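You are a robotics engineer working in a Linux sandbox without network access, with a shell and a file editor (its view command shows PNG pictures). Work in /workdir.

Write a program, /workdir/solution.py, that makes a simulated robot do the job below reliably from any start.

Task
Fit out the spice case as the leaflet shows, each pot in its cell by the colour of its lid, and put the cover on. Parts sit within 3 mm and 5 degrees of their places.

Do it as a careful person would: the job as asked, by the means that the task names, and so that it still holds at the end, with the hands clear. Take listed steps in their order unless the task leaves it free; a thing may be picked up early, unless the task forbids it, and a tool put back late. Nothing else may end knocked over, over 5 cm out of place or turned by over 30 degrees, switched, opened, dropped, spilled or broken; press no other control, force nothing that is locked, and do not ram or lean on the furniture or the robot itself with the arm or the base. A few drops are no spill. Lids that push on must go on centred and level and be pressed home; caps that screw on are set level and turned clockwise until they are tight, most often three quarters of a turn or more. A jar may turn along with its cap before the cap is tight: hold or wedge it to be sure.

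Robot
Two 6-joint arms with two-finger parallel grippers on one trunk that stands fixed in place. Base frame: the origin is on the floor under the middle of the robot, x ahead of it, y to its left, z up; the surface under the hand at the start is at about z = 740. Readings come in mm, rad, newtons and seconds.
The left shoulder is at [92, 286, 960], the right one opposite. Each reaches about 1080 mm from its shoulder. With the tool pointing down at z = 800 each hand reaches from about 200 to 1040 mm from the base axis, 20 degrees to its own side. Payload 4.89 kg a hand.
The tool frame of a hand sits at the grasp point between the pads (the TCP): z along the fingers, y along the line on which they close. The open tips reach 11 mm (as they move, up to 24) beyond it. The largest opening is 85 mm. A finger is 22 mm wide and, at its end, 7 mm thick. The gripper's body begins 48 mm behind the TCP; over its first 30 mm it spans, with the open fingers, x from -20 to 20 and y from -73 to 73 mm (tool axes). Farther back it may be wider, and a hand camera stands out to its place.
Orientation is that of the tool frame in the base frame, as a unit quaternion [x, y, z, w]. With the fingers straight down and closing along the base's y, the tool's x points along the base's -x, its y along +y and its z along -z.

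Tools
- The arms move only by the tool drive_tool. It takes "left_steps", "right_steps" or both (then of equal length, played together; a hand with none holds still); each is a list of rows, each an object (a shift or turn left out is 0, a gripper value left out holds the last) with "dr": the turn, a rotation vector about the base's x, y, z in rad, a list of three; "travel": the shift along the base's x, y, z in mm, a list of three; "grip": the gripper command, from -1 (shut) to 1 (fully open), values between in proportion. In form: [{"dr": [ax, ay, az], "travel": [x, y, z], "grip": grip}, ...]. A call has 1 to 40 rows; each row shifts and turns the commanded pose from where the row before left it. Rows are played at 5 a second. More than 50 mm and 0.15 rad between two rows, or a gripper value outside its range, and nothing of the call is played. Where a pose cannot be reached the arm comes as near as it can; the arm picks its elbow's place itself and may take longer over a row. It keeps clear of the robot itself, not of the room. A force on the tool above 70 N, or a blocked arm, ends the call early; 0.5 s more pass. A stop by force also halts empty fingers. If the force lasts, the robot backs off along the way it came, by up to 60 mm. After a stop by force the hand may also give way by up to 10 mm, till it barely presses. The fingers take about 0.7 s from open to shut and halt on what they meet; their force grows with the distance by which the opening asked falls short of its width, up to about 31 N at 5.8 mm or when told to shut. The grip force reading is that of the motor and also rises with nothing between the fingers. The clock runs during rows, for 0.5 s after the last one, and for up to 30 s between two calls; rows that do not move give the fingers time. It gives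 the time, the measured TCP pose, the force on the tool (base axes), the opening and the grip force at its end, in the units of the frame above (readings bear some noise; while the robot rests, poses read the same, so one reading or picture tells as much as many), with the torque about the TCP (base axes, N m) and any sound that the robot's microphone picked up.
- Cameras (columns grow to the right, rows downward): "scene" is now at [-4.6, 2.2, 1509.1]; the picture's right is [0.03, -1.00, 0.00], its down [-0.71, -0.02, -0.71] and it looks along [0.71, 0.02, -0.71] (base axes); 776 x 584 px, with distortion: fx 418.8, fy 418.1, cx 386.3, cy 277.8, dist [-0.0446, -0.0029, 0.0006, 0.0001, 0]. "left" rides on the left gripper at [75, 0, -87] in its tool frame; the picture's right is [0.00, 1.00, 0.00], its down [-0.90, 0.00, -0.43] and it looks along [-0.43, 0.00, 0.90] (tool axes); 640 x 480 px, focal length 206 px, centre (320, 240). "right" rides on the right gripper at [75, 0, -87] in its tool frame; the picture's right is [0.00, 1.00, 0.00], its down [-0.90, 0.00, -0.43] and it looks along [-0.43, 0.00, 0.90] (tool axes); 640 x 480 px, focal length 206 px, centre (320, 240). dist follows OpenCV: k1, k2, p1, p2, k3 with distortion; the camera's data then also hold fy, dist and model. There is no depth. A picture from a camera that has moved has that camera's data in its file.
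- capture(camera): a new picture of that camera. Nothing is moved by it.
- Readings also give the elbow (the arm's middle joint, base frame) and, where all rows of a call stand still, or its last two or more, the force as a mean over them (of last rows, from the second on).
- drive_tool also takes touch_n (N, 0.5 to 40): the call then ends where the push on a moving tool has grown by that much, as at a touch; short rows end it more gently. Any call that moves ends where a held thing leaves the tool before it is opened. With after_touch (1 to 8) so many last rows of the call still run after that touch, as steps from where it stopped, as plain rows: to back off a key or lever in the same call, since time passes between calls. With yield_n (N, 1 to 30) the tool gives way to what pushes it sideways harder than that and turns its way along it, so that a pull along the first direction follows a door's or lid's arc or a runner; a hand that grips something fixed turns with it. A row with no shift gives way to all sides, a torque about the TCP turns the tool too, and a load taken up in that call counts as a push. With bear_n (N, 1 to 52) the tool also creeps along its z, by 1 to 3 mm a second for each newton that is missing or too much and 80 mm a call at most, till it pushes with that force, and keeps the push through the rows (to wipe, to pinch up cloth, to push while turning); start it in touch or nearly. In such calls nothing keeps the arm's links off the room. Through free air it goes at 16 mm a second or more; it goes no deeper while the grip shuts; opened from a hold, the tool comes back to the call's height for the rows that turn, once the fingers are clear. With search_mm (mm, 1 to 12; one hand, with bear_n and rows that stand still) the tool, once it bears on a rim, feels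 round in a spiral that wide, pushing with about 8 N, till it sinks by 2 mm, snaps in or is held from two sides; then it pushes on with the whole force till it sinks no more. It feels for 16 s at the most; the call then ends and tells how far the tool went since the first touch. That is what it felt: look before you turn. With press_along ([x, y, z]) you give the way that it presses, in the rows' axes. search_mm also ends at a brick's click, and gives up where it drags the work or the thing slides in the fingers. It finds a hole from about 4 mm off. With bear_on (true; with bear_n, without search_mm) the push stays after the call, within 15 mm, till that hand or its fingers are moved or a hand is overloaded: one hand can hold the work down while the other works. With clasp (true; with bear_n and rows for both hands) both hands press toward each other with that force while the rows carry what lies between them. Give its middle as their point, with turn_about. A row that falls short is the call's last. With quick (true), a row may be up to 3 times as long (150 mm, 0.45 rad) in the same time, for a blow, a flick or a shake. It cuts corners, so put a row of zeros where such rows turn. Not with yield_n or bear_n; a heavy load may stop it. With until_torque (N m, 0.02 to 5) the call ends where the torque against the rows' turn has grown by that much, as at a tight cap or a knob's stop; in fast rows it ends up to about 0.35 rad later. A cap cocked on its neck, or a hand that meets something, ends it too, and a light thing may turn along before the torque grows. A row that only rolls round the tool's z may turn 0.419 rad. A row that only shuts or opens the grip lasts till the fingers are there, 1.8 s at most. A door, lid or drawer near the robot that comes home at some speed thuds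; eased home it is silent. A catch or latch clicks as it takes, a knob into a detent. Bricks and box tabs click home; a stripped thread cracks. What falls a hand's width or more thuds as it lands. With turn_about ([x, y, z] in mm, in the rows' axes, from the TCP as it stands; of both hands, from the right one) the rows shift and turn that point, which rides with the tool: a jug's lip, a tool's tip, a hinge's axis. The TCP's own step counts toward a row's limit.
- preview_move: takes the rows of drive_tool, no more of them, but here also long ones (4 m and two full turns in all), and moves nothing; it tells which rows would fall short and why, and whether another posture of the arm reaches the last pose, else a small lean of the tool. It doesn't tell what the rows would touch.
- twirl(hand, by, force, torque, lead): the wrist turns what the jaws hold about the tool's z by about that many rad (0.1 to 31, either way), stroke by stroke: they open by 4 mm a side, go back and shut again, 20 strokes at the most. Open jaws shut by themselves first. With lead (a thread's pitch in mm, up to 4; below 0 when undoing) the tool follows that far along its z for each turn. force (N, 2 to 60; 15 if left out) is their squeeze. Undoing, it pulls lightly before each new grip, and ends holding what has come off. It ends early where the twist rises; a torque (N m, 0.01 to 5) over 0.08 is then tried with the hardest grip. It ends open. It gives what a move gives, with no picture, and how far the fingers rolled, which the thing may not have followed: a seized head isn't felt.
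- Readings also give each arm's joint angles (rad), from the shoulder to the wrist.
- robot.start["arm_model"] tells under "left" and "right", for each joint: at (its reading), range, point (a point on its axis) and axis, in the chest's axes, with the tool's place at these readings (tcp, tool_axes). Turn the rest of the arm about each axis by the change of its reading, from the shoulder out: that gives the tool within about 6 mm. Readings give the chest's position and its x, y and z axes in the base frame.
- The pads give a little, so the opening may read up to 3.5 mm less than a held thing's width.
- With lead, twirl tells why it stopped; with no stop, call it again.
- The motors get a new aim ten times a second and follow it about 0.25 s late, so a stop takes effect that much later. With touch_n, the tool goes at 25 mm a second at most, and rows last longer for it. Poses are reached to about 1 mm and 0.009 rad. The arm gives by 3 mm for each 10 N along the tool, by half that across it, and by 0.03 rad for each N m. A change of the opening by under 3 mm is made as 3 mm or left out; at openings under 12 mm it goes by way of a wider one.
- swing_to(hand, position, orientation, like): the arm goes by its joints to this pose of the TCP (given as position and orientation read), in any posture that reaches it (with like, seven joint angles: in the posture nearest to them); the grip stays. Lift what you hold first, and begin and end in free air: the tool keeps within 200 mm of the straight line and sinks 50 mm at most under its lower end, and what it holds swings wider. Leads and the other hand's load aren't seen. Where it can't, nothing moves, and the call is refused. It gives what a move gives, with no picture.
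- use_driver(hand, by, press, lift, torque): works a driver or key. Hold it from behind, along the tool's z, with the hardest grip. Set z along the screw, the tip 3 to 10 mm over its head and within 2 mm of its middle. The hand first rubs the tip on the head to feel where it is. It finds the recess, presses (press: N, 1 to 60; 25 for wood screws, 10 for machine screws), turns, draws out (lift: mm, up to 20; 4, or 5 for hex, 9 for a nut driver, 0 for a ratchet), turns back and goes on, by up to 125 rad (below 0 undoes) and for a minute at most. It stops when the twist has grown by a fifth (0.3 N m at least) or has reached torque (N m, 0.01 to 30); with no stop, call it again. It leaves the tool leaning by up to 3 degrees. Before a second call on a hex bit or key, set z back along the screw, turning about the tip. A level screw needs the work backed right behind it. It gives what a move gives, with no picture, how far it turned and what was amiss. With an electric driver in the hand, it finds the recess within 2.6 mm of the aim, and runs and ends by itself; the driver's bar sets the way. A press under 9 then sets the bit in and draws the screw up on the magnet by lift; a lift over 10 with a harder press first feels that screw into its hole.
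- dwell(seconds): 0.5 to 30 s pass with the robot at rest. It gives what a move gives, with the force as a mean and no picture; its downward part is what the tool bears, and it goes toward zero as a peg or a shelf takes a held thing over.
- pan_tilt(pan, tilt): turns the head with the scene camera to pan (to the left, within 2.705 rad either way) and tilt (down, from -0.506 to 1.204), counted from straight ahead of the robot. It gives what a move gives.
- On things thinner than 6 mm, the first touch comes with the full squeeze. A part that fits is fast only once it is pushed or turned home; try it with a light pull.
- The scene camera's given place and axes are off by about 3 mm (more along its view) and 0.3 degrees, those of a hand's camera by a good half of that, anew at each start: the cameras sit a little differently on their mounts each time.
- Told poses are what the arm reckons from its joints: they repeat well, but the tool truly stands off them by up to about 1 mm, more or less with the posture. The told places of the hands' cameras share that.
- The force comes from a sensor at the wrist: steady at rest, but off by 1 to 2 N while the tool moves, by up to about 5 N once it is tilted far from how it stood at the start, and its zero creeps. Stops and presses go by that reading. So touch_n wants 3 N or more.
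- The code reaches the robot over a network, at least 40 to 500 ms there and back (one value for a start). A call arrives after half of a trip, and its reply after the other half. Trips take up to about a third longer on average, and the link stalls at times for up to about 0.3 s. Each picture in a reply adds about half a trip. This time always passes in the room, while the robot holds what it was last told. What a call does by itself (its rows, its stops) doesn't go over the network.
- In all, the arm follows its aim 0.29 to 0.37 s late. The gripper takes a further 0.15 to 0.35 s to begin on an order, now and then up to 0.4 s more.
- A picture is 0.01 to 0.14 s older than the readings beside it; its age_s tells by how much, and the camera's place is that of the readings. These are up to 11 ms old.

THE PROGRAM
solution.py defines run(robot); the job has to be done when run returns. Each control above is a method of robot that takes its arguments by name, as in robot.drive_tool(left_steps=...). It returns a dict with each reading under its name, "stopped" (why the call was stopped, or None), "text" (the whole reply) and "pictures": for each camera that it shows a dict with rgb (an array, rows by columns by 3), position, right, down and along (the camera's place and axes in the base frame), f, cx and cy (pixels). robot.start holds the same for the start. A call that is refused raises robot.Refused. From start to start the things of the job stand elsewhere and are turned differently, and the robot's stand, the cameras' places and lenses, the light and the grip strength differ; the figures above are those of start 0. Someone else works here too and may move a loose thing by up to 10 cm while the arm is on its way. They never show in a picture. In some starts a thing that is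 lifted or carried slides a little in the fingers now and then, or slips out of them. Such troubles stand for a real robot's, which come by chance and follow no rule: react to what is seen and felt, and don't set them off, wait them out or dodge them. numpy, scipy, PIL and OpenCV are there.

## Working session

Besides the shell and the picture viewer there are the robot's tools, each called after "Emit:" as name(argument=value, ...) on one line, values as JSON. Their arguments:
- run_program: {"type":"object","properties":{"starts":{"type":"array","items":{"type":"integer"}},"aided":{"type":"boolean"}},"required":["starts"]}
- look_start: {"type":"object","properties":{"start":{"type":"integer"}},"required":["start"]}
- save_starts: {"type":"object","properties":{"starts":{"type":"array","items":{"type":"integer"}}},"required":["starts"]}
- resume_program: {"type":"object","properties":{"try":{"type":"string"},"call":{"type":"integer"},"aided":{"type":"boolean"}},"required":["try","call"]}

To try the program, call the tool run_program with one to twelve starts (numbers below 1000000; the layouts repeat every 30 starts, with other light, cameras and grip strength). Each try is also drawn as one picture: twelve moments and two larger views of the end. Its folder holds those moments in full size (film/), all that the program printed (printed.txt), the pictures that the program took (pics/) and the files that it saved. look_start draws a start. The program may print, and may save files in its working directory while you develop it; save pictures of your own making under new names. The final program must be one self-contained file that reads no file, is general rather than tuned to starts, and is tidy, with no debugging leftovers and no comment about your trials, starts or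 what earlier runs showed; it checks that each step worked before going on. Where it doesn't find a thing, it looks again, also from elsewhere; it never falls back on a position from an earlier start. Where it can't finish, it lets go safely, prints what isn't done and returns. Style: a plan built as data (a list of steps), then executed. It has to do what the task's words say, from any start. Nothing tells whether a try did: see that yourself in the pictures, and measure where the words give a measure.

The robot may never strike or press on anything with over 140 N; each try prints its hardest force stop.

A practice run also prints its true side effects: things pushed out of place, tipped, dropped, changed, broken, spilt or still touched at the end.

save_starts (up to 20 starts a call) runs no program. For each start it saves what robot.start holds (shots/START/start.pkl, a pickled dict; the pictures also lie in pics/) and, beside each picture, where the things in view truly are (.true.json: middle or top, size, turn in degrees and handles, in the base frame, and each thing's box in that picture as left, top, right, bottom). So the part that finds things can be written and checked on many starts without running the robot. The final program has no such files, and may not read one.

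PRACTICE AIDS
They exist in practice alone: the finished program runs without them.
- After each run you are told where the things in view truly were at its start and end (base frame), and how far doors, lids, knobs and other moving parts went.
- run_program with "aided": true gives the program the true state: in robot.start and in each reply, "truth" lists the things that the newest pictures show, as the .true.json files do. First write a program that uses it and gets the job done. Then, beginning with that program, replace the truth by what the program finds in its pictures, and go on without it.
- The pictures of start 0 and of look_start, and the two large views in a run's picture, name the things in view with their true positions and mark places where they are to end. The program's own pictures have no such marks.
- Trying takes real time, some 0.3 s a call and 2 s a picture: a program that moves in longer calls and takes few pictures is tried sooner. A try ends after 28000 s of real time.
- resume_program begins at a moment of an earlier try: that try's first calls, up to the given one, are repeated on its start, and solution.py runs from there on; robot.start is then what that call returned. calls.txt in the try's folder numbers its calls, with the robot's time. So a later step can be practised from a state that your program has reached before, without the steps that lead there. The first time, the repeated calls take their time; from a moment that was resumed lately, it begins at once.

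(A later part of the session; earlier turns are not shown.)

Emit:
run_program(starts=[16,36], aided=true)

```text
start 16: the program ran to its end; ended at 1001 s after 489 calls; force stops 0; side effects: none; picture: runs/025_start16/film.png
truly, at the start (base frame, mm): spice case middle [830.0, 24.0, 766.0], turned 84.0 degrees; long divider middle [867.0, 296.0, 776.0], turned -96.0 degrees; long divider middle [898.0, 293.0, 776.0], turned -96.0 degrees; long divider middle [930.0, 290.0, 776.0], turned -96.0 degrees; short divider middle [636.0, -226.0, 776.0], turned -68.0 degrees; short divider middle [666.0, -214.0, 776.0], turned -68.0 degrees; short divider middle [696.0, -203.0, 776.0], turned -68.0 degrees; paprika pot middle [776.0, 320.0, 773.0], turned -86.0 degrees; saffron pot middle [815.0, 475.0, 773.0], turned 8.0 degrees; turmeric pot middle [639.0, 300.0, 773.0], turned -102.0 degrees; cardamom pot middle [764.0, 539.0, 773.0], turned -94.0 degrees; fennel pot middle [629.0, 414.0, 773.0], turned -97.0 degrees; juniper pot middle [720.0, 212.0, 773.0], turned -99.0 degrees; sumac pot middle [699.0, 448.0, 773.0], turned 157.0 degrees; mace pot middle [665.0, 572.0, 773.0], turned -162.0 degrees; clove pot middle [637.0, 211.0, 773.0], turned -119.0 degrees
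truly, at the end (base frame, mm): spice case middle [830.0, 24.0, 766.0], turned 84.0 degrees; long divider middle [783.0, 29.0, 766.0], turned 84.0 degrees; long divider middle [836.0, 23.0, 766.0], turned 84.0 degrees; short divider middle [806.0, -27.0, 766.0], turned 174.0 degrees; short divider middle [812.0, 25.0, 766.0], turned 174.0 degrees; short divider middle [817.0, 78.0, 766.0], turned 174.0 degrees; paprika pot middle [749.0, -48.0, 781.0], turned -137.0 degrees; saffron pot middle [754.0, 4.0, 781.0], turned -58.0 degrees; turmeric pot middle [760.0, 57.0, 781.0], turned -153.0 degrees; cardamom pot middle [765.0, 110.0, 781.0], turned -160.0 degrees; fennel pot middle [802.0, -54.0, 781.0], turned -164.0 degrees; juniper pot middle [807.0, -1.0, 781.0], turned -150.0 degrees; sumac pot middle [812.0, 51.0, 781.0], turned 91.0 degrees; mace pot middle [819.0, 103.0, 781.0], turned 119.0 degrees; clove pot middle [854.0, -59.0, 781.0], turned -125.0 degrees; nigella pot middle [860.0, -6.0, 781.0], turned -123.0 degrees

start 36: the program ran to its end; ended at 1609 s after 773 calls; force stops 0; side effects: none; picture: runs/025_start36/film.png
truly, at the start (base frame, mm): spice case middle [823.0, -11.0, 766.0], turned -89.0 degrees; long divider middle [866.0, 258.0, 776.0], turned -91.0 degrees; long divider middle [898.0, 257.0, 776.0], turned -91.0 degrees; long divider middle [930.0, 256.0, 776.0], turned -91.0 degrees; short divider middle [672.0, -332.0, 776.0], turned -94.0 degrees; short divider middle [704.0, -334.0, 776.0], turned -94.0 degrees; short divider middle [736.0, -337.0, 776.0], turned -94.0 degrees; paprika pot middle [796.0, 278.0, 773.0], turned -135.0 degrees; saffron pot middle [792.0, 522.0, 773.0], turned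 131.0 degrees; turmeric pot middle [636.0, 284.0, 773.0], turned -10.0 degrees; cardamom pot middle [615.0, 495.0, 773.0], turned -104.0 degrees; fennel pot middle [640.0, 355.0, 773.0], turned -146.0 degrees; juniper pot middle [714.0, 185.0, 773.0], turned -77.0 degrees; sumac pot middle [712.0, 361.0, 773.0], turned 13.0 degrees; mace pot middle [694.0, 473.0, 773.0], turned 148.0 degrees; clove pot middle [642.0, 151.0, 773.0], turned -170.0 degrees
truly, at the end (base frame, mm): spice case middle [823.0, -11.0, 766.0], turned -89.0 degrees; long divider middle [871.0, -10.0, 766.0], turned 91.0 degrees; long divider middle [818.0, -11.0, 766.0], turned -89.0 degrees; long divider middle [765.0, -12.0, 766.0], turned -89.0 degrees; short divider middle [841.0, 43.0, 766.0], turned 1.0 degrees; short divider middle [842.0, -10.0, 766.0], turned 1.0 degrees; short divider middle [844.0, -63.0, 766.0], turned 1.0 degrees; paprika pot middle [896.0, 70.0, 781.0], turned -179.0 degrees; saffron pot middle [897.0, 18.0, 781.0], turned 72.0 degrees; turmeric pot middle [897.0, -35.0, 781.0], turned -8.0 degrees; cardamom pot middle [899.0, -87.0, 781.0], turned -116.0 degrees; fennel pot middle [844.0, 69.0, 781.0], turned 170.0 degrees; juniper pot middle [844.0, 16.0, 781.0], turned -106.0 degrees; sumac pot middle [845.0, -36.0, 781.0], turned -31.0 degrees; mace pot middle [847.0, -89.0, 781.0], turned 135.0 degrees; clove pot middle [790.0, 68.0, 781.0], turned 162.0 degrees
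```

```bash
cd /workdir; python3 sum.py 25 -f | grep -v '^   \.\.$' | cut -c1-200
```

```text
== 025_start16
  c Trouble with the long divider: the views of the case do not agree.  
c55 long divider  L gap0.1 seat[-0.1 0.0 0.0|-0.3 -0.0 s0.96]
c83 long divider  L gap0.2 seat[0.0 -0.4 0.5|-0.1 0.0 s0.96]
c111 long divider  L(tilt 0,-4) relay gap-0.0 R(tilt 25,0) gap1.9 seat[-0.1 0.1 0.3|-0.6 -0.0 s1.00]
c156 short divider  R gap-0.1 seat[0.0 -0.1 -0.0|0.0 0.0 s1.00]
c183 short divider  L gap0.1 seat[-0.1 0.1 1.1|-0.1 -0.0 s1.00]
c213 short divider  L(tilt 5,0) gap0.0 seat[-0.1 0.2 1.0|-0.0 -0.0 s1.00]
c242 red pot  L gap-0.3 seat[-1.3 0.3 1.6|-0.2 0.1 s0.65]
c258 orange pot  L gap-0.1 seat[-1.2 -0.3 2.6|-0.0 0.0 s0.77]
c275 yellow pot  L gap-0.1 seat[-1.1 0.2 2.2|0.0 -0.0 s0.81]
c291 green pot  L gap0.1 seat[-1.0 -0.2 2.0|0.1 0.0 s0.71]
c308 teal pot  L(tilt -5,0) gap0.1 seat[0.3 0.0 0.1|-0.0 -0.1 s0.71]
c324 blue pot  L gap0.1 seat[-0.4 -0.4 1.2|-0.1 -0.0 s0.64]
c340 purple pot  L gap0.4 seat[-0.9 -0.5 2.7|-0.1 0.1 s0.74]
c356 pink pot  L gap3.1 c371 held[8.1 -0.1 -3.0|0.0 -7.0] seat[-0.2 0.1 3.3|0.0 0.0 s0.76]
c374 brown pot  R(tilt -5,0) gap0.1 seat[-1.4 -0.1 2.3|-0.1 -0.0 s0.66]
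c393 black pot  L(tilt -10,0) MOVED L(tilt -10,0) gap-0.3 seat[0.5 0.2 0.8|0.2 0.0 s0.47]
c412 grey pot  L(tilt -5,0) c420 held[0.3 -0.0 -2.9|0.0 -0.5] gap1.4 seat[-1.0 0.4 2.9|-0.1 0.0 s0.74]
c428 white pot  L(tilt -5,0) gap0.8 seat[-1.2 -0.1 3.5|-0.2 0.0 s0.88]
c444 tube  R(tilt 35,0) c457 held[-5.6 0.1 -7.6|-0.0 -0.6] gap-5.5 seat[1.4 1.2 0.3|-0.3 -0.0 s0.51]
c469 cover  R(tilt -10,0) gap0.3 seat[1.1 0.4 -0.2|-0.0 -0.0 s0.91]
  c The case is fitted out and covered.  
  c489 END real 807 cpu 54 seated 20 [c489 p132 t1001] EN
== 025_start36
c35 long divider  L(tilt -20,0) relay gap-0.1 R(tilt -25,0) c61 case[3.6 0.5|0.1 s0.80] catch3- c76 held[-1.2 0.1 0.4|-0.0 2.3]
  c Trouble with the long divider: the long divider did not meet the case.  
   .. relay c81 held[-1.2 0.1 -0.0|0.2 4.4] gap0.4 c102 case[-4.5 -0.7|-0.2 s0.93]
c102 long divider  R(tilt -25,0) catch3- c133 held[-1.2 0.1 0.2|-0.0 2.9] catch2- c146 held[-4.1 0.0 0.7|0.1 3.2] c151 held[3.6 -0.1 0.4|-0.1 -0.0] c151 case[-2.6 0.4|-0.1 s0.83] catch3- c167 held[-2.
  c Trouble with the long divider: the long divider did not meet the case.  
   .. relay
  c187 TRUTH long divider [ 745. -188.  852.] 15.0 tilt 5  
   .. c187 held[9.4 -0.2 -0.3|-0.3 -5.1] gap0.5 c208 case[-3.0 -1.1|-0.1 s0.93]
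c208 long divider  R(tilt -25,0) catch3- c237 held[-2.1 -0.0 0.7|-0.0 2.6] catch3- c253 held[-4.4 -0.2 1.1|-0.1 2.3] c258 held[3.8 0.1 0.3|0.0 -0.0] c258 case[-3.4 0.4|0.0 s0.80] gap1.6 seat[0.5 0.0 2
c272 long divider  L(tilt -5,0) gap0.1 seat[-0.1 0.0 0.0|0.0 -0.0 s0.97]
c303 long divider  L(tilt -15,0) gap-0.1 seat[-0.2 0.1 -0.1|0.3 -0.0 s0.99]
c333 short divider  R(tilt -10,0) catch2+ catch2+ catch2+ gap0.0 seat[-0.3 0.1 0.6|0.5 -0.0 s1.00]
c410 short divider  R(tilt -5,0) catch2+ gap0.2 seat[-0.8 -0.0 0.8|0.2 0.0 s1.00]
c454 short divider  R gap-0.3 seat[-0.5 -0.1 0.7|0.3 0.0 s1.00]
c481 red pot  L(tilt -10,0) gap0.2 seat[-0.1 -0.7 0.5|-0.1 -0.1 s0.83]
c500 orange pot  L(tilt -15,0) gap0.5 seat[-0.7 0.2 1.0|0.2 -0.0 s0.87]
c518 yellow pot  R(tilt -15,0) gap-0.6 seat[-1.5 1.3 1.0|0.1 0.1 s0.79]
c537 green pot  L relay gap-0.1 R(tilt -10,0) gap-0.1 seat[-0.9 0.4 1.6|-0.1 -0.0 s0.63]
c570 teal pot  L gap0.2 seat[1.6 0.0 -0.0|0.0 -0.0 s0.95]
c589 blue pot  L(tilt -5,0) gap0.1 seat[0.8 0.1 -0.4|0.2 -0.0 s0.80]
c607 purple pot  L(tilt -10,0) gap0.5 seat[-0.9 0.1 1.4|0.0 0.1 s0.89]
c625 pink pot  L relay gap-0.4 R gap0.7 seat[-0.4 -0.1 2.8|-0.2 -0.0 s0.78]
c657 brown pot  L gap0.1 seat[0.3 0.2 0.5|0.1 0.0 s0.45]
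c675 black pot  L gap0.4 seat[-0.1 0.1 1.2|-0.1 0.1 s0.46]
c693 grey pot  L gap0.3 seat[0.3 -0.3 1.2|-0.0 -0.0 s0.90]
c711 white pot  L(tilt -5,0) gap0.5 seat[-0.8 -0.0 1.3|-0.1 -0.0 s0.94]
c729 tube  L gap-0.6 seat[-0.1 -0.3 0.9|0.6 0.0 s0.99]
c753 cover  R(tilt -15,0) c762 held[-3.9 0.2 0.7|-0.4 0.1] gap0.8 seat[0.5 -0.5 -0.7|0.3 0.2 s0.76]
  c The case is fitted out and covered.  
  c773 END real 1387 cpu 103 seated 20 [c773 p190 t1609] EN
```

```bash
cd /workdir && ls && cat build.sh && wc -l src/*.py && cat src/1_parts.py
```

```text
base_explore.py
build.sh
debug.py
ed.py
lg.sh
mk.py
mont.py
pics
runs
shots
show.py
solution.py
src
start0
stats.py
sum.py
t1.py
t10.py
t11.py
t12.py
t13.py
t14.py
t15.py
t16.py
t17.py
t18.py
t19.py
t2.py
t20.py
t21.py
t22.py
t23.py
t24.py
t25.py
t26.py
t27.py
t28.py
t29.py
t3.py
t30.py
t31.py
t4.py
t5.py
t6.py
t7.py
t8.py
t9.py
test.py
util.py
#!/bin/sh
cd /workdir; cat src/*.py > solution.py; [ "$1" = clean ] || cat debug.py >> solution.py; python3 -c "import runpy; runpy.run_path('solution.py')"
  449 src/1_parts.py
  339 src/2_vision.py
  197 src/3_arm.py
  978 src/4_job.py
 1963 total
"""Fit out the spice case: dividers, pots by lid colour, vanilla tube, cover.

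Every part has a small solid model.  Parts are found by matching that model in the pictures,
and are measured again in the hand, together with the case, before they are felt into place.
Lengths are in mm, angles in degrees, poses are 4 x 4 matrices in the base frame.
"""
from contextlib import suppress
from copy import copy
from dataclasses import dataclass
from functools import cache
from itertools import cycle, dropwhile, islice, product

import cv2
import numpy as np
from numpy.linalg import inv, norm
from scipy.spatial.transform import Rotation


# ---------------------------------------------------------------- geometry

def pose(x=0.0, y=0.0, z=0.0, yaw=0.0, pitch=0.0, roll=0.0):
    matrix = np.eye(4)
    matrix[:3, :3] = Rotation.from_euler("ZYX", [yaw, pitch, roll], degrees=True).as_matrix()
    matrix[:3, 3] = x, y, z
    return matrix


def apply(matrix, points):
    return np.asarray(points, float) @ matrix[:3, :3].T + matrix[:3, 3]


def shifted(matrix, x=0.0, y=0.0, z=0.0):
    moved = matrix.copy()
    moved[:3, 3] += x, y, z
    return moved


def nudge(step, pivot=(0, 0, 0)):
    """The motion given by three shifts and a rotation vector (rad) about a pivot."""
    matrix = np.eye(4)
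    matrix[:3, :3] = Rotation.from_rotvec(step[3:6]).as_matrix()
    matrix[:3, 3] = step[:3] + np.asarray(pivot) - matrix[:3, :3] @ pivot
    return matrix


def turned(matrix, pivot, yaw=0.0, pitch=0.0, roll=0.0):
    """A pose turned about its own axes through a pivot."""
    return matrix @ pose(*pivot, yaw, pitch, roll) @ pose(*np.negative(pivot))


def wrap(angle, period=360.0):
    return (angle + period / 2) % period - period / 2


def yaw_of(matrix):
    return np.degrees(np.arctan2(matrix[1, 0], matrix[0, 0]))


def slant_of(matrix):
    return np.degrees(np.arccos(np.clip(matrix[2, 2], -1, 1)))


def turn_between(start, end):
    return Rotation.from_matrix(end[:3, :3] @ start[:3, :3].T).as_rotvec()


def apart(one, other):
    """The level distance between two poses."""
    return norm(one[:2, 3] - other[:2, 3])


def unit(vectors):
    return vectors / np.maximum(norm(vectors, axis=-1, keepdims=True), 1e-9)


def ramp(value, low, high):
    return np.clip((value - low) / (high - low), 0, 1)


def square_grid(centre, half, step):
    line = np.arange(-int(half / step), int(half / step) + 1) * step
    return np.dstack(np.meshgrid(line + centre[0], line + centre[1]))


class Solid:
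    """A box or, with an axis, the cylinder inscribed in that box."""

    def __init__(self, x, y, z, axis=None):
        low, high = np.sort(np.array([x, y, z], float)).T
        self.middle, self.half, self.axis = (low + high) / 2, (high - low) / 2, axis
        self.across = [i for i in range(3) if i != axis]

    def entry(self, eye, rays, grow=0.0):
        """The multiple of each ray at which it enters the solid; infinite where it misses."""
        start, half = eye - self.middle, self.half + grow
        rays = np.where(np.abs(rays) < 1e-9, 1e-9, rays)
        first, second = (-half - start) / rays, (half - start) / rays
        near, far = np.minimum(first, second).max(1), np.maximum(first, second).min(1)
        if self.axis is not None:
            origin, flat, radius = start[self.across], rays[:, self.across], half[self.across[0]]
            a, b = (flat ** 2).sum(1), flat @ origin
            root = np.sqrt(np.maximum(b * b - a * (origin @ origin - radius ** 2), 0))
            near, far = np.maximum(near, (-b - root) / a), np.minimum(far, (-b + root) / a)
        return np.where((near < far) & (far > 0), near, np.inf)

    def distance(self, points):
        """How far points lie outside the solid; negative inside."""
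        beyond = np.abs(points - self.middle) - self.half
        if self.axis is not None:
            radial = norm((points - self.middle)[..., self.across], axis=-1)
            beyond = np.stack([radial - self.half[self.across[0]], beyond[..., self.axis]], -1)
        return norm(np.maximum(beyond, 0), axis=-1) + np.minimum(beyond.max(-1), 0)

    def line(self, offset, along, outward, spacing, least=3):
        """Rows of point, tangent and outward direction along a straight edge."""
        count, tangent = max(least, int(2 * self.half[along] / spacing)), np.eye(3)[along]
        steps = np.linspace(-1, 1, count + 2)[1:-1, None] * self.half[along]
        points = self.middle + offset + steps * tangent
        return np.hstack(np.broadcast_arrays(points, tangent, outward))

    def box_edges(self, eye, up, shape):
        """The edges that show from the eye.  Sides seen at a grazing angle mirror the table."""
        axes = np.eye(3)
        for (i, j), a, b in product(((0, 1), (0, 2), (1, 2)), (-1, 1), (-1, 1)):
            faces = np.array([a * axes[i], b * axes[j]])
            offset = faces.sum(0) * self.half
            sight = faces @ (eye - self.middle - offset)
            if not shape.top_only and sight.max() > 0:
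                rows = self.line(offset, 3 - i - j, faces.sum(0), shape.spacing)
                showing = unit(eye - rows[:, :3]) @ faces.T - shape.gloss * (1 - faces @ up)
                yield rows[(showing.max(1) > 0.25) & (showing.min(1) < 0)]
            elif shape.top_only and faces[1, 2] > 0 and sight[1] > 0:
                yield self.line(offset, 3 - i - j, faces[0], shape.spacing, 12 if sight[0] < 0 else 3)

    def cylinder_edges(self, eye, shape):
        """The rims and flanks that show from the eye."""
        axes = np.eye(3)
        (u, v), radius = axes[self.across], self.half[self.across[0]]
        angles = np.arange(0, 2 * np.pi, shape.spacing / radius)[:, None]
        radial = np.cos(angles) * u + np.sin(angles) * v
        sight = (eye - self.middle)[self.across]
        for cap in (axes[self.axis], -axes[self.axis]):
            points, outward = self.middle + cap * self.half + radius * radial, cap + radial
            keep = ((eye - points) @ cap > 0) != (((eye - points) * radial).sum(1) > 0)
            if shape.top_only:
                facing, outward = radial[:, self.across] @ unit(sight), outward - radial
                keep = keep & (np.abs(facing) > 0.6) if cap @ self.middle > 0 else facing > 0.6
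            yield np.hstack([points, np.cross(cap, radial), outward])[keep]
        for side in (-1, 1) if norm(sight) > 1.5 * radius else ():
            angle = np.arctan2(sight[1], sight[0]) + side * np.arccos(radius / norm(sight))
            outward = np.cos(angle) * u + np.sin(angle) * v
            yield self.line(radius * outward, self.axis, outward, shape.spacing)

    def edges(self, eye, up, shape):
        boxy = self.axis is None
        return self.box_edges(eye, up, shape) if boxy else self.cylinder_edges(eye, shape)


def block(length, width, z, x=0.0, y=0.0):
    return Solid((x - length / 2, x + length / 2), (y - width / 2, y + width / 2), z)


def disc(radius, z):
    return Solid((-radius, radius), (-radius, radius), z, axis=2)


def roller(x, radius):
    return Solid(x, (-radius, radius), (0, 2 * radius), axis=0)


def walls(length, width, thickness, z):
    return [wall for side in (-0.5, 0.5) for wall in (
        block(length, thickness, z, y=side * (width - thickness)),
        block(thickness, width, z, x=side * (length - thickness)))]


def between_slots(half, slots, width=9.0):
    """The stretches of a board of this half length that its slots leave standing."""
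    ends = [-half] + [at + side * width for at in sorted(slots) for side in (-0.5, 0.5)] + [half]
    return list(zip(ends[::2], ends[1::2]))


# ---------------------------------------------------------------- colours
# All of these take pictures whose channels are divided by those of the table top.

def redness(rgb):
    return (rgb[..., 0] - rgb[..., 1]) / (rgb[..., 0] + 0.15)


def dark_wood(rgb):
    return ramp(redness(rgb), 0.08, 0.18) * ramp(rgb[..., 0], 1.1, 0.85)


def light_wood(rgb):
    yellowish = ramp(rgb[..., 2] - rgb[..., 1], 0.12, 0.04)
    brown = ramp(redness(rgb), 0.07, 0.15) * ramp(redness(rgb), 0.46, 0.38)
    return brown * yellowish * ramp(rgb[..., 0], 0.7, 1.45)


def tints(rgb):
    return rgb[..., ::2] / (rgb[..., 1:2] + 1e-3) - 1


def lit_table(rgb):
    return (np.abs(tints(rgb)).max(-1) < 0.052) & (rgb[..., 1] > 0.47)


def bare_table(rgb):
    """The table top, also in the shade, where it is a deeper green."""
    deeper = -tints(rgb).min(-1) - 0.35 * ramp(rgb[..., 1], 1.0, 0.5)
    return (ramp(tints(rgb).max(-1), 0.09, 0.05) * ramp(deeper, 0.14, 0.07)
            * ramp(rgb[..., 1], 0.2, 0.3))


def silver(rgb):
    return ramp(tints(rgb).min(-1), 0.02, 0.08) * ramp(rgb[..., 1], 0.55, 0.9)


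def vanilla(rgb):
    return ramp(rgb[..., 1], 0.9, 0.55) * ramp(rgb[..., 2] - rgb[..., 1], -0.06, 0.02)


def dark_tone(rgb):
    return rgb[..., 0] - 2 * rgb[..., 1]


def light_tone(rgb):
    return 2 * rgb[..., 0] - 1.2 * rgb[..., 1] - 0.4 * rgb[..., 2]


def silver_tone(rgb):
    return 2 * rgb[..., 2] + 0.3 * rgb[..., 0] - 2.15 * rgb[..., 1]


def cap_tone(rgb):
    """Silver is less green than the table and brighter than the case; its glints count little."""
    red, green, blue = np.moveaxis(rgb, -1, 0)
    greyness = (blue + np.minimum(red, 1.25 * green)) / (green + 0.025)
    return 1.1 * greyness + np.minimum(blue, 0.85) + 0.15 * blue


def behind_glass(rgb):
    return ramp(dark_tone(rgb), -1.2, -0.6)


LID_COLOURS = {
    "red": (1.13, 0.30, 0.25), "orange": (1.45, 0.75, 0.36), "yellow": (1.47, 1.15, 0.32),
    "green": (0.45, 0.79, 0.50), "teal": (0.37, 0.81, 0.97), "blue": (0.28, 0.52, 1.13),
    "purple": (0.66, 0.40, 0.98), "pink": (1.45, 0.86, 1.18), "brown": (0.74, 0.46, 0.33),
    "black": (0.27, 0.25, 0.30), "grey": (0.83, 0.77, 0.93), "white": (1.45, 1.30, 1.50),
}


def lid_mismatch(rgb, colour, shade=0.1):
    """How unlike a lid's colour a pixel is, in standard deviations; shade and glare count little."""
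    mean, white = np.array(LID_COLOURS[colour]), np.array(LID_COLOURS["white"])
    glare = 0.12 * (white * (mean / white).max() - mean)
    spread = ((0.04 + 0.1 * mean.std()) ** 2 * np.eye(3) + shade ** 2 * np.outer(mean, mean)
              + np.outer(glare, glare) + 0.08 ** 2)
    whiten = np.linalg.cholesky(inv(spread))
    return norm((rgb - mean.astype(np.float32)) @ whiten.astype(np.float32), axis=-1)


# ---------------------------------------------------------------- the parts
# A part's frame lies in the middle of its foot, with x along its length and z up.

TABLE = 740.0
FLOOR, RIM, LINER = 8.0, 36.0, 44.0           # heights of the case's floor, outer wall and liner
LONG_SLOTS, SHORT_SLOTS = (47.5, -5.5, -58.5), (-53.0, 0.0, 53.0)
CELL_ROWS, CELL_COLUMNS = (74.0, 21.0, -32.0), (-79.5, -26.5, 26.5, 79.5)
TUBE_ROW, CRADLE = -79.5, 39.0
RACK, REST = 18.0, 12.0                       # how high racks and rest hold dividers and tube


@dataclass(eq=False)
class Patch:
    """An area that stands out from its surroundings, seen in a level plane at some height."""
    likeness: object
    solids: list
    height: float


@dataclass(eq=False)
class Shape:
    kind: str
    solids: list                # what is opaque and in the way
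    outline: list               # the solids whose edges are measured
    tone: object                # falls on crossing those edges outward
    patches: list               # what it is first found by
    period: float               # the turn after which it looks the same; 0 if it is round
    top_only: bool = False
    spacing: float = 3.0
    levels: tuple = (0,)        # the heights over the table at which it may wait
    glass: tuple = ()           # solids that are in the way but hide nothing
    weight: float = 1.0         # makes up for being hard to see, or easy to imagine
    gloss: float = 0.0          # how readily its upright sides mirror the table
    stray: "Stray" = None       # the same part after a fall

    @property
    def extent(self):
        """Half its length and half its width."""
        return np.max([np.abs(solid.middle) + solid.half for solid in self.solids], 0)[:2]

    @property
    def footprint(self):
        """Points that fill its ground plan, just over its foot."""
        plan = square_grid((0, 0), self.extent[0], 4).reshape(-1, 2)
        gap = np.min([solid.distance(np.insert(plan, 2, solid.middle[2], 1))
                      for solid in self.solids], 0)
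        return np.insert(plan[gap <= 0], 2, 4, 1)


@dataclass(eq=False)
class Stray(Shape):
    """The shape of a part that may lie anyhow, in the frame that it has when it lies flat."""
    standing: np.ndarray = None     # the frame of the upright part
    pivot: tuple = ()               # the middle of what it is found by
    attitudes: tuple = ((),)        # the turns about that in which it is tried
    likenesses: tuple = ((),)       # the turns about that which leave it the same


ROLLS = tuple((0, 0, roll) for roll in range(0, 360, 2))


def case_shape():
    outer = walls(228, 217, 8, (0, RIM))
    liner = [block(212, 4, (0, LINER), y=-98.5)]
    liner += [Solid(x, (96.5, 100.5), (0, LINER)) for x in between_slots(106, SHORT_SLOTS)]
    liner += [Solid((102 * side, 106 * side), y, (0, LINER))
              for side in (-1, 1) for y in between_slots(100.5, LONG_SLOTS)]
    solids = outer + liner + [block(228, 217, (0, FLOOR))]
    patches = [Patch(dark_wood, solids, RIM), Patch(dark_wood, outer + liner, RIM)]
    return Shape("case", solids, outer + liner, dark_tone, patches, 180)


def flat_divider_shape(upper, lower):
    """A divider on its face, its top edge toward y, made of these stretches of either half."""
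    solids = [Solid(x, (0, 18), (0, 8)) for x in upper] + [Solid(x, (-18, 0), (0, 8)) for x in lower]
    face = Patch(light_wood, [block(2 * np.max(upper), 32, (0, 8))], 4)
    return Stray("flat divider", solids, solids, light_tone, [face], 180, gloss=0.45,
                 standing=pose(0, -18, 4, roll=-90), pivot=(0, 0, 4), attitudes=ROLLS[::15],
                 likenesses=((), (0, 180)))


def long_divider_shape():
    stretches = between_slots(105.4, SHORT_SLOTS, 10.6)
    teeth = [Solid(x, (-4, 4), (0, 36)) for x in stretches]
    return Shape("long divider", teeth + [block(211, 8, (0, 18))], teeth, light_tone,
                 [Patch(light_wood, teeth, 36)], 180, top_only=True, spacing=2, levels=(RACK, 0),
                 stray=flat_divider_shape(stretches, [(-105.4, 105.4)]))


def short_divider_shape():
    board = [block(162.5, 8, (0, 36))]
    solids = [block(162.5, 8, (18, 36)), Solid((-72.75, 81.25), (-4, 4), (0, 36))]
    return Shape("short divider", solids, board, light_tone, [Patch(light_wood, board, 36)], 180,
                 top_only=True, spacing=2, levels=(RACK, 0),
                 stray=flat_divider_shape([(-81.25, 81.25)], between_slots(77, (-26.5, 26.5), 10.6)))


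def pot_shape(colour):
    def likeness(rgb):
        return ramp(lid_mismatch(rgb, colour), 3.5, 1.5)

    def tone(rgb):
        return -0.08 * lid_mismatch(rgb, colour, 0.2)

    blot = Patch(likeness, [Solid((4.5, 42.5), (-19, 19), (0, 42), axis=2)], 21)
    attitudes = ((0, -90), (0, 90), *product(range(0, 360, 30), (-60, -30, 0, 30, 60)))
    lying = Stray("lying pot", [roller((-33, 33), 21)], [roller((14, 33), 21)], tone, [blot], 0,
                  spacing=1.5, standing=pose(-33, 0, 21, pitch=90), pivot=(23.5, 0, 21),
                  attitudes=attitudes, likenesses=ROLLS)
    lid = [disc(20.8, (46, 65.6))]
    return Shape("pot", lid + [disc(20.4, (0, 46))], lid, tone, [Patch(likeness, lid, 65)], 0,
                 spacing=1.5, stray=lying)


def pot_foot_shape():
    foot = [disc(20.5, (1, 6))]
    return Shape("pot foot", foot + [disc(20.4, (1, 46))], foot, silver_tone, [], 0, spacing=1)


def tube_shape():
    caps = [roller((-95.8, -79.8), 12), roller((79.8, 95.8), 12)]
    patches = [Patch(silver, caps, 12), Patch(vanilla, [roller((-78, 78), 10)], 12)]
    looks = "tube", [roller((-95.8, 95.8), 12)], caps, cap_tone, patches, 180, True, 1
    stray = Stray(*looks, standing=pose(), pivot=(0, 0, 12), likenesses=ROLLS,
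                  attitudes=tuple(product([0], range(-30, 31, 6))))
    return Shape(*looks, levels=(REST, 0), weight=1.5, stray=stray)


def cover_shape():
    frame, knob = walls(222, 211, 4, (0, 12)), [disc(13.6, (57, 73.5))]
    patches = [Patch(behind_glass, frame, 6), Patch(dark_wood, knob, 70)]
    looks = "cover", frame + knob + [disc(9, (48, 57))], frame + knob, dark_tone, patches, 180
    glass, slopes = (block(222, 211, (0, 48)),), (-24, -12, 0, 12, 24)
    stray = Stray(*looks, glass=glass, standing=pose(), pivot=(0, 0, 65),
                  attitudes=tuple(product((0, 90), slopes, slopes)))
    return Shape(*looks, glass=glass, stray=stray)


@dataclass(eq=False)
class Thing:
    name: str
    shape: Shape
    pose: np.ndarray = None     # None while its place is not known
    fitted: bool = False        # it sits in the case
    inspected: bool = False     # it is known how high it lies, and which way round
    misses: tuple = ()          # the poses in which a hand has just failed to grip it
    last_seen: np.ndarray = None

    @property
    def is_stray(self):
        return isinstance(self.shape, Stray)

    @property
    def spine(self):
        """Points along the middles of its solids."""
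        return apply(self.pose, [solid.middle + k * solid.half * (1, 0, 0)
                                 for solid in self.shape.solids for k in (-0.7, 0, 0.7)])

    def lose(self):
        if self.pose is not None:
            self.last_seen, self.pose = self.pose, None

    def as_stray(self, roll=0):
        """An upright thing in the shape that it has after a fall, maybe rolled over."""
        stray = self.shape.stray
        return Thing(self.name, stray, turned(self.pose @ inv(stray.standing), stray.pivot, roll=roll))

    def move_to(self, place, riders=()):
        for rider in riders:
            rider.pose = place @ inv(self.pose) @ rider.pose
        self.pose = place

    def entry(self, eye, rays, grow=0.0, solids=None):
        local, rays = apply(inv(self.pose), eye), rays @ self.pose[:3, :3]
        return np.min([solid.entry(local, rays, grow) for solid in solids or self.shape.solids], 0)

    def distance(self, points):
        local = apply(inv(self.pose), points)
        return np.min([solid.distance(local) for solid in (*self.shape.solids, *self.shape.glass)], 0)

    def covers(self, points, margin=0.0):
        """Whether points lie within its ground plan."""
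        local = np.abs(apply(inv(self.pose), points))[..., :2]
        return (local < self.shape.extent + margin).all(-1)
```

```bash
cd /workdir && cat src/2_vision.py
```

```text
# ---------------------------------------------------------------- seeing

# How far a pose may give in a fit: mm along, then rad about, the thing's own axes.
ON_TABLE = (30, 30, 0.5, 1e-4, 1e-4, 0.2)
ANYHOW = (20, 20, 20, 0.3, 0.3, 0.3)
MOUNT_PLAY = (1.5, 1.5, 2.5, 0.003, 0.003, 0.003)

# The right half of the gripper in its own camera's picture, at openings of 8 and 85 mm.
GRIPPER_SHUT = np.array([(0, 368), (14, 368), (12, 305), (5, 290), (5, 248), (26, 248), (42, 290),
                         (84, 294), (300, 440), (300, 480), (0, 480)])
GRIPPER_OPEN = np.array([(0, 364), (76, 364), (84, 335), (66, 290), (68, 260), (96, 260),
                         (146, 316), (208, 322), (320, 440), (320, 480), (0, 480)])


class View:
    """A picture, evened out by the colour of the table, with the camera that took it."""

    def __init__(self, picture, table, mount, opening=None):
        self.told = np.eye(4)
        self.told[:3] = np.array([picture[k] for k in ("right", "down", "along", "position")]).T
        self.mount = mount
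        self.focal = np.array([picture["f"], picture.get("fy", picture["f"])])
        self.centre = np.array([picture["cx"], picture["cy"]])
        self.distortion = picture.get("dist")
        rgb = np.asarray(picture["rgb"], np.float32)
        self.clear = np.ones(rgb.shape[:2], np.float32)
        if opening is not None:
            share = (opening - 8) / 77
            half = GRIPPER_SHUT + (GRIPPER_OPEN - GRIPPER_SHUT) * (share, share ** 3)
            for side in (-1, 1):
                cv2.fillPoly(self.clear, [np.int32(half * (side, 1) + (self.centre[0], 0))], 0)
        self.rgb = rgb / self.table_colour(rgb, table)

    def table_colour(self, rgb, table):
        rows, columns = (5 * index for index in np.nonzero(self.clear[::5, ::5]))
        flat = (np.column_stack([columns, rows]) - self.centre) / self.focal
        rays = np.column_stack([flat, np.ones(len(flat))]) @ self.camera[:3, :3].T
        spots = self.eye + rays * (TABLE - self.eye[2]) / np.minimum(rays[:, 2:], -1e-3)
        pixels = rgb[rows, columns] + 1
        green = 1 - (pixels[:, 0] + pixels[:, 2]) / (2 * pixels[:, 1])
        bare = (table.covers(spots) & (green > 0.06) & (green < 0.26)
                & (pixels[:, 1] > 70) & (pixels[:, 0] < 1.08 * pixels[:, 1]))
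        return np.median(pixels[bare] if bare.sum() > 50 else pixels, 0)

    @property
    def camera(self):
        return self.told @ nudge(self.mount)

    @property
    def eye(self):
        return self.camera[:3, 3]

    def project(self, points):
        local = apply(inv(self.camera), points)
        flat = np.clip(local[..., :2] / np.maximum(local[..., 2:], 1e-3), -1.8, 1.8)
        if self.distortion is not None:
            k1, k2, p1, p2, k3 = self.distortion
            r2 = np.minimum((flat ** 2).sum(-1, keepdims=True), 2.0)
            skew = 2 * (flat @ np.array([p2, p1]))[..., None]
            flat = flat * (1 + k1 * r2 + k2 * r2 ** 2 + k3 * r2 ** 3 + skew) + r2 * (p2, p1)
        return flat * self.focal + self.centre

    @staticmethod
    def sample(image, pixels):
        return cv2.remap(image, np.float32(pixels), None, cv2.INTER_LINEAR)

    def shows(self, points):
        return self.sample(self.clear, self.project(points)[None])[0] > 0.99

    def colours(self, points):
        return self.sample(self.rgb, self.project(points)[None])[0]

    def without(self, things):
        """The same view, blind to where some things are."""
        view = copy(self)
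        view.clear = self.clear.copy()
        corners = np.array(list(product((-1, 1), repeat=3)))
        for thing in things:
            for solid in thing.shape.solids:
                pixels = self.project(apply(thing.pose, solid.middle + corners * (solid.half + 1)))
                cv2.fillConvexPoly(view.clear, cv2.convexHull(np.int32(pixels.round())), 0)
        return view

    def level(self, grid, z):
        """The picture thrown onto a level plane, and where that plane is in sight."""
        pixels = self.project(np.dstack([grid, np.full(grid.shape[:2], z)]))
        return self.sample(self.rgb, pixels), np.float32(self.sample(self.clear, pixels) > 0.99)


def stencils(patch, half, step):
    """Masks of a patch and of a band round it."""
    grid = square_grid((0, 0), half, step)
    gap = np.min([solid.distance(np.dstack([grid, np.full(grid.shape[:2], solid.middle[2])]))
                  for solid in patch.solids], 0)
    return np.float32(ramp(gap, step / 2, -step / 2)), np.float32((gap > 1) & (gap < 8))


def search(views, shape, z, centre, radius, yaws=None, step=1.5, count=1, others=()):
    """The poses at height z near a centre where a shape's patches stand out best, with scores."""
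    half = 10 + norm(shape.extent)
    grid = square_grid(centre, radius + half, step)
    layers = []
    for patch in shape.patches:
        planes = [view.level(grid, z + patch.height) for view in views]
        layers.append((sum(np.float32(patch.likeness(rgb)) * seen for rgb, seen in planes),
                       sum(seen for _, seen in planes), stencils(patch, half, step)))
    margin, enough = int(half / step), 0.7 if len(views) == 1 else 2.0
    inner = grid[margin:-margin, margin:-margin]
    best, best_yaw = np.full(inner.shape[:2], -1.0), np.zeros(inner.shape[:2])
    for yaw in np.arange(0, shape.period or 1, max(2, 250 // half)) if yaws is None else yaws:
        turn, score = cv2.getRotationMatrix2D((margin, margin), -float(yaw), 1), 0
        for likeness, seen, masks in layers:
            for sign, mask in zip((1, -1), masks):
                mask = cv2.warpAffine(mask, turn, mask.shape) / mask.sum()
                share = np.maximum(cv2.matchTemplate(seen, mask, cv2.TM_CCORR), enough)
                score = score + sign * cv2.matchTemplate(likeness, mask, cv2.TM_CCORR) / share
        best_yaw[score > best] = yaw
        best = np.maximum(best, score)
    best[norm(inner - np.asarray(centre)[:2], axis=-1) > radius] = -1
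    found = []
    while len(found) < count and best.max() > -1:
        peak = np.unravel_index(best.argmax(), best.shape)
        place = pose(*inner[peak], z, best_yaw[peak])
        if not any(other.covers(place[:3, 3], 10) for other in others):
            found.append((best[peak] / len(layers), place))
        local = np.abs((inner - inner[peak]) @ place[:2, :2])
        best[(local[..., 0] < 0.7 * half) & (local[..., 1] < 20)] = -1
    return found


def visible_edges(view, thing, others):
    """Points on a thing's outline that the camera can see, with their tangents and normals."""
    shape, eye, turn = thing.shape, view.eye, thing.pose[:3, :3].T
    local_eye, up = apply(inv(thing.pose), eye), thing.pose[2, :3]
    runs = [run for solid in shape.outline for run in solid.edges(local_eye, up, shape)]
    rows = np.vstack(runs + [np.empty((0, 9))])
    points, tangents = apply(thing.pose, rows[:, :3]), rows[:, 3:6] @ turn
    if not len(points):
        return points, points, points
    rays = points - eye
    normals = unit(np.cross(rays, tangents))
    normals *= np.sign((normals * (rows[:, 6:] @ turn)).sum(1))[:, None]
    beside = rays + normals * norm(rays, axis=1, keepdims=True) / view.focal[0]
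    keep = view.shows(points) & view.shows(points + 4 * (beside - rays))
    keep &= thing.entry(eye, rays, -0.3) > 1
    if shape.gloss:
        keep &= thing.distance(points + 2 * rows[:, 6:] @ turn) > 2.5
    elif not shape.top_only:
        for ray in (0.8 * rays + 0.2 * beside, 2 * beside - rays):
            keep &= np.isinf(thing.entry(eye, ray, solids=shape.outline))
        if shape.kind == "case":
            keep &= np.isinf(thing.entry(eye, beside))
    for other in others:
        if other is not thing and other.pose is not None and keep.any():
            keep[keep] = other.entry(eye, rays[keep], 1.5) > 0.98
    return points[keep], tangents[keep], normals[keep]


def measure_edges(view, thing, others, reach):
    """For each outline point: the pixels that a mm of its motion makes across the edge, the
    pixels by which the pictured edge lies outside it, and how distinct that edge is."""
    points, tangents, normals = visible_edges(view, thing, others)
    if not len(points):
        return points, points, np.zeros(0), np.zeros(0)
    pixels = view.project(points)
    along = unit(view.project(points + 0.1 * tangents) - pixels)
    across = along[:, ::-1] * (1, -1)
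    gain = ((view.project(points + 0.1 * normals) - pixels) * across).sum(1) / 0.1
    across *= np.sign(gain)[:, None]
    steps = np.arange(-reach - 1.5, reach + 1.6, 0.5)
    lines = pixels[:, None] + steps[:, None] * across[:, None]
    rgb = np.mean([view.sample(view.rgb, lines + k * along[:, None]) for k in (-1, 0, 1)], 0)
    tone = thing.shape.tone(rgb)
    fall = (tone[:, :-4] + tone[:, 1:-3] - tone[:, 3:-1] - tone[:, 4:]) / 2
    before, here, after, steps = fall[:, :-2], fall[:, 1:-1], fall[:, 2:], steps[3:-3]
    peaks = np.where((here >= before) & (here > after), np.maximum(here, 0), 0)
    pick = np.arange(len(points)), (peaks * np.exp(-0.7 * (steps / reach) ** 2)).argmax(1)
    bend = np.minimum((before + after - 2 * here)[pick], -1e-6)
    offsets = steps[pick[1]] + 0.5 * np.clip((before - after)[pick] / (2 * bend), -0.5, 0.5)
    return points, normals * np.abs(gain)[:, None], offsets, ramp(peaks[pick], 0.03, 0.1)


def motion_rows(frame, pivot, points, gains):
    """How edges move in the picture with shifts along, and turns about, a frame's axes."""
    levers = np.cross(points - apply(frame, pivot), gains)
    return np.hstack([gains @ frame[:3, :3], levers @ frame[:3, :3]])


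def fit(views, thing, others=(), play=ON_TABLE, reaches=(5, 3, 2, 2), pivot=(0, 0, 0),
        riders=(), calibrate=False):
    """Move a thing, and what rides on it, till the outlines lie on the pictured edges; with
    calibrate, the views' mount moves too.  Returns the share of outline that is borne out."""
    start, mount = thing.pose, views[0].mount
    state = np.concatenate([np.zeros(6), mount, [0]])     # pose, mount, widening by blur
    spread = np.concatenate([play, MOUNT_PLAY, [0.15]])
    free = np.array([True] * 6 + [calibrate] * 6 + [True])
    support = 0.0
    for reach in reaches:
        rows, offsets, distinct = [], [], []
        for view, member in product(views, (thing, *riders)):
            points, gains, offset, weight = measure_edges(view, member, others, reach)
            rows.append(np.hstack([motion_rows(thing.pose, pivot, points, gains),
                                   -motion_rows(view.camera, (0, 0, 0), points, gains),
                                   np.ones((len(points), 1))]))
            offsets.append(offset)
            distinct.append(weight)
        rows = (np.vstack(rows) * spread)[:, free]
        offsets, distinct = np.concatenate(offsets), np.concatenate(distinct)
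        if len(offsets) < 20:
            return 0.0
        misses = offsets
        for scale in (reach, reach / 2, reach / 4, reach / 4):
            weighted = rows.T * (0.7 * distinct / (1 + (misses / scale) ** 2))
            step = np.linalg.solve(weighted @ rows + np.eye(free.sum()),
                                   weighted @ offsets - (state / spread)[free])
            misses = offsets - rows @ step
        state[free] += step * spread[free]
        thing.move_to(start @ nudge(state[:6], pivot), riders)
        mount[:] = state[6:12]
        support = np.mean(distinct * (np.abs(misses) < 1.0))
    return support


def table_top(centre, length, width, yaw):
    shape = Shape("table", [block(length, width, (-20, 0))], [], None, [], 180)
    return Thing("table", shape, pose(centre[0], centre[1], TABLE, yaw))


def find_table(view, centre):
    grid = square_grid(centre, 900, 5)
    rgb, seen = view.level(grid, TABLE)
    bare = np.uint8(lit_table(cv2.blur(rgb, (3, 3))) * seen)
    bare = cv2.morphologyEx(bare, cv2.MORPH_OPEN, np.ones((4, 4), np.uint8))
    labels = cv2.connectedComponents(bare)[1]
    middle = labels[(np.abs(grid - centre) < (120, 450)).all(-1)]
    spots = grid[np.isin(labels, middle[middle > 0])]
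    if len(spots) < 2000:
        return None
    middle, (length, width), yaw = cv2.minAreaRect(np.float32(spots))
    return table_top(middle, length, width, yaw)


def slot_darkness(views, case_pose):
    """How much darker the liner is where this pose of the case has its slots."""
    slots = [((x, 96.5), (0, -1)) for x in SHORT_SLOTS]
    slots += [((102 * side, y), (-side, 0)) for y in LONG_SLOTS for side in (-1, 1)]
    votes = []
    for view, ((x, y), (nx, ny)), z in product(views, slots, (20, 26, 32)):
        sight = unit(apply(inv(case_pose), view.eye) - (x, y, z))
        points = apply(case_pose, [(x + k * ny, y + k * nx, z) for k in (-2, 0, 2, -9, -7, 7, 9)])
        if sight @ (nx, ny, 0) > 0.3 and sight[2] > 0.3 and view.shows(points).all():
            shade = np.log(view.colours(points)[:, 0] + 0.05)
            votes.append(min(shade[3:5].mean(), shade[5:].mean()) - shade[:3].mean())
    return np.mean(votes) if votes else 0.0


def evidence(views, divider, rivals, others):
    """Positive if the views show a divider's cut-outs where the first of two rival guesses has
    them, negative if where the second has."""
    half = divider.shape.extent[0]
    points = apply(divider.pose, list(product(np.arange(-half, half), (-4, 4), range(1, 36))))
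    total = 0.0
    for view in views:
        rays, wood = points - view.eye, []
        for cut, whole in (rivals, rivals[::-1]):
            telling = (view.shows(points) & np.isinf(cut.entry(view.eye, rays, 1))
                       & np.isfinite(whole.entry(view.eye, rays, -1)))
            for other in others:
                if other is not divider and telling.any():
                    hidden = other.entry(view.eye, rays[telling], 1, other.shape.outline)
                    telling[telling] = np.isinf(hidden)
            if telling.sum() >= 8:
                wood.append(np.mean(redness(view.colours(points[telling])) > 0.1))
        total += wood[1] - wood[0] if len(wood) == 2 else 0
    return total


def overlap(one, other):
    """Whether two things would have to share their room."""
    gap = min(one.distance(other.spine).min(), other.distance(one.spine).min())
    if one.is_stray or other.is_stray:
        return gap < -1
    return gap < (8 if one.shape.tone is other.shape.tone else 2.5)


def best_first(pairs):
    return sorted(pairs, key=lambda pair: -pair[0])


def sightings(views, shape, centre, radius, count, others, step, reach, yaws=None, levels=None):
    """Upright things of a shape that the views bear out near a centre, each with its merit."""
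    found, shunned = [], others if radius > 50 else ()
    for z in levels or [TABLE + level for level in shape.levels]:
        for score, place in search(views, shape, z, centre, radius, yaws, step, count, shunned):
            if score > 0.12:
                thing = Thing(shape.kind, shape, place)
                support = fit(views, thing, others, ON_TABLE, (reach, 3, 2, 2))
                if support > 0.3:
                    found.append((shape.weight * score * support, thing))
    return best_first(found)


def agreement(views, thing, others):
    """How much more a thing's colour shows where it should than just beside that."""
    shape, inside, beside = thing.shape, [np.zeros(40)], [np.zeros(1)]
    size = max(norm(np.abs(solid.middle - shape.pivot) + solid.half) for solid in shape.outline)
    grid = square_grid((0, 0), 1.2 * size + 8, 2 + size / 100).reshape(-1, 2)
    for view in views:
        eye = view.eye
        points = apply(thing.pose, shape.pivot) + grid @ view.camera[:3, :2].T
        points = points[view.shows(points)]
        rays = points[np.isfinite(thing.entry(eye, points - eye, 7, shape.outline))] - eye
        if len(rays):
            front = np.min([other.entry(eye, rays, -1) for other in (thing, *others)], 0)
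            shown = thing.entry(eye, rays, solids=shape.outline) < front
            likeness = shape.patches[0].likeness(view.colours(eye + rays))
            inside.append(likeness[shown])
            beside.append(likeness[~shown])
    return np.concatenate(inside).mean() - np.concatenate(beside).mean()


def stray_sightings(views, shape, centre, radius, count, others, step, reach):
    """Things of a shape, at any height and slope, that the views bear out near a centre."""
    places, found = [], []
    for score, place in best_first(pair for z in range(0, 120, 12) for pair in search(
            views, shape, TABLE + z, centre, radius, None, step, count)):
        if score > 0.1 and all(norm((place - other)[:3, 3]) > 15 * step for other in places):
            places.append(place)
    for place in places[:count]:
        near = [other for other in others if other.covers(place[:3, 3], shape.extent[0] + 50)]
        guesses = [Thing(shape.kind, shape, turned(place, shape.pivot, *turn))
                   for turn in shape.attitudes]
        for _, thing in best_first((agreement(views, guess, near), guess) for guess in guesses)[:6]:
            support = fit(views, thing, near, ANYHOW, (2 * reach, reach, reach, 3, 2, 2), shape.pivot)
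            thing.pose = max((turned(thing.pose, shape.pivot, *turn) for turn in shape.likenesses),
                             key=lambda like: like[2, 2])
            odds = 1 + 0.1 * min((thing.pose @ shape.standing)[2, 2], 0)     # seldom upside down
            found.append((odds * support * agreement(views, thing, near), thing))
    return best_first(found)
```

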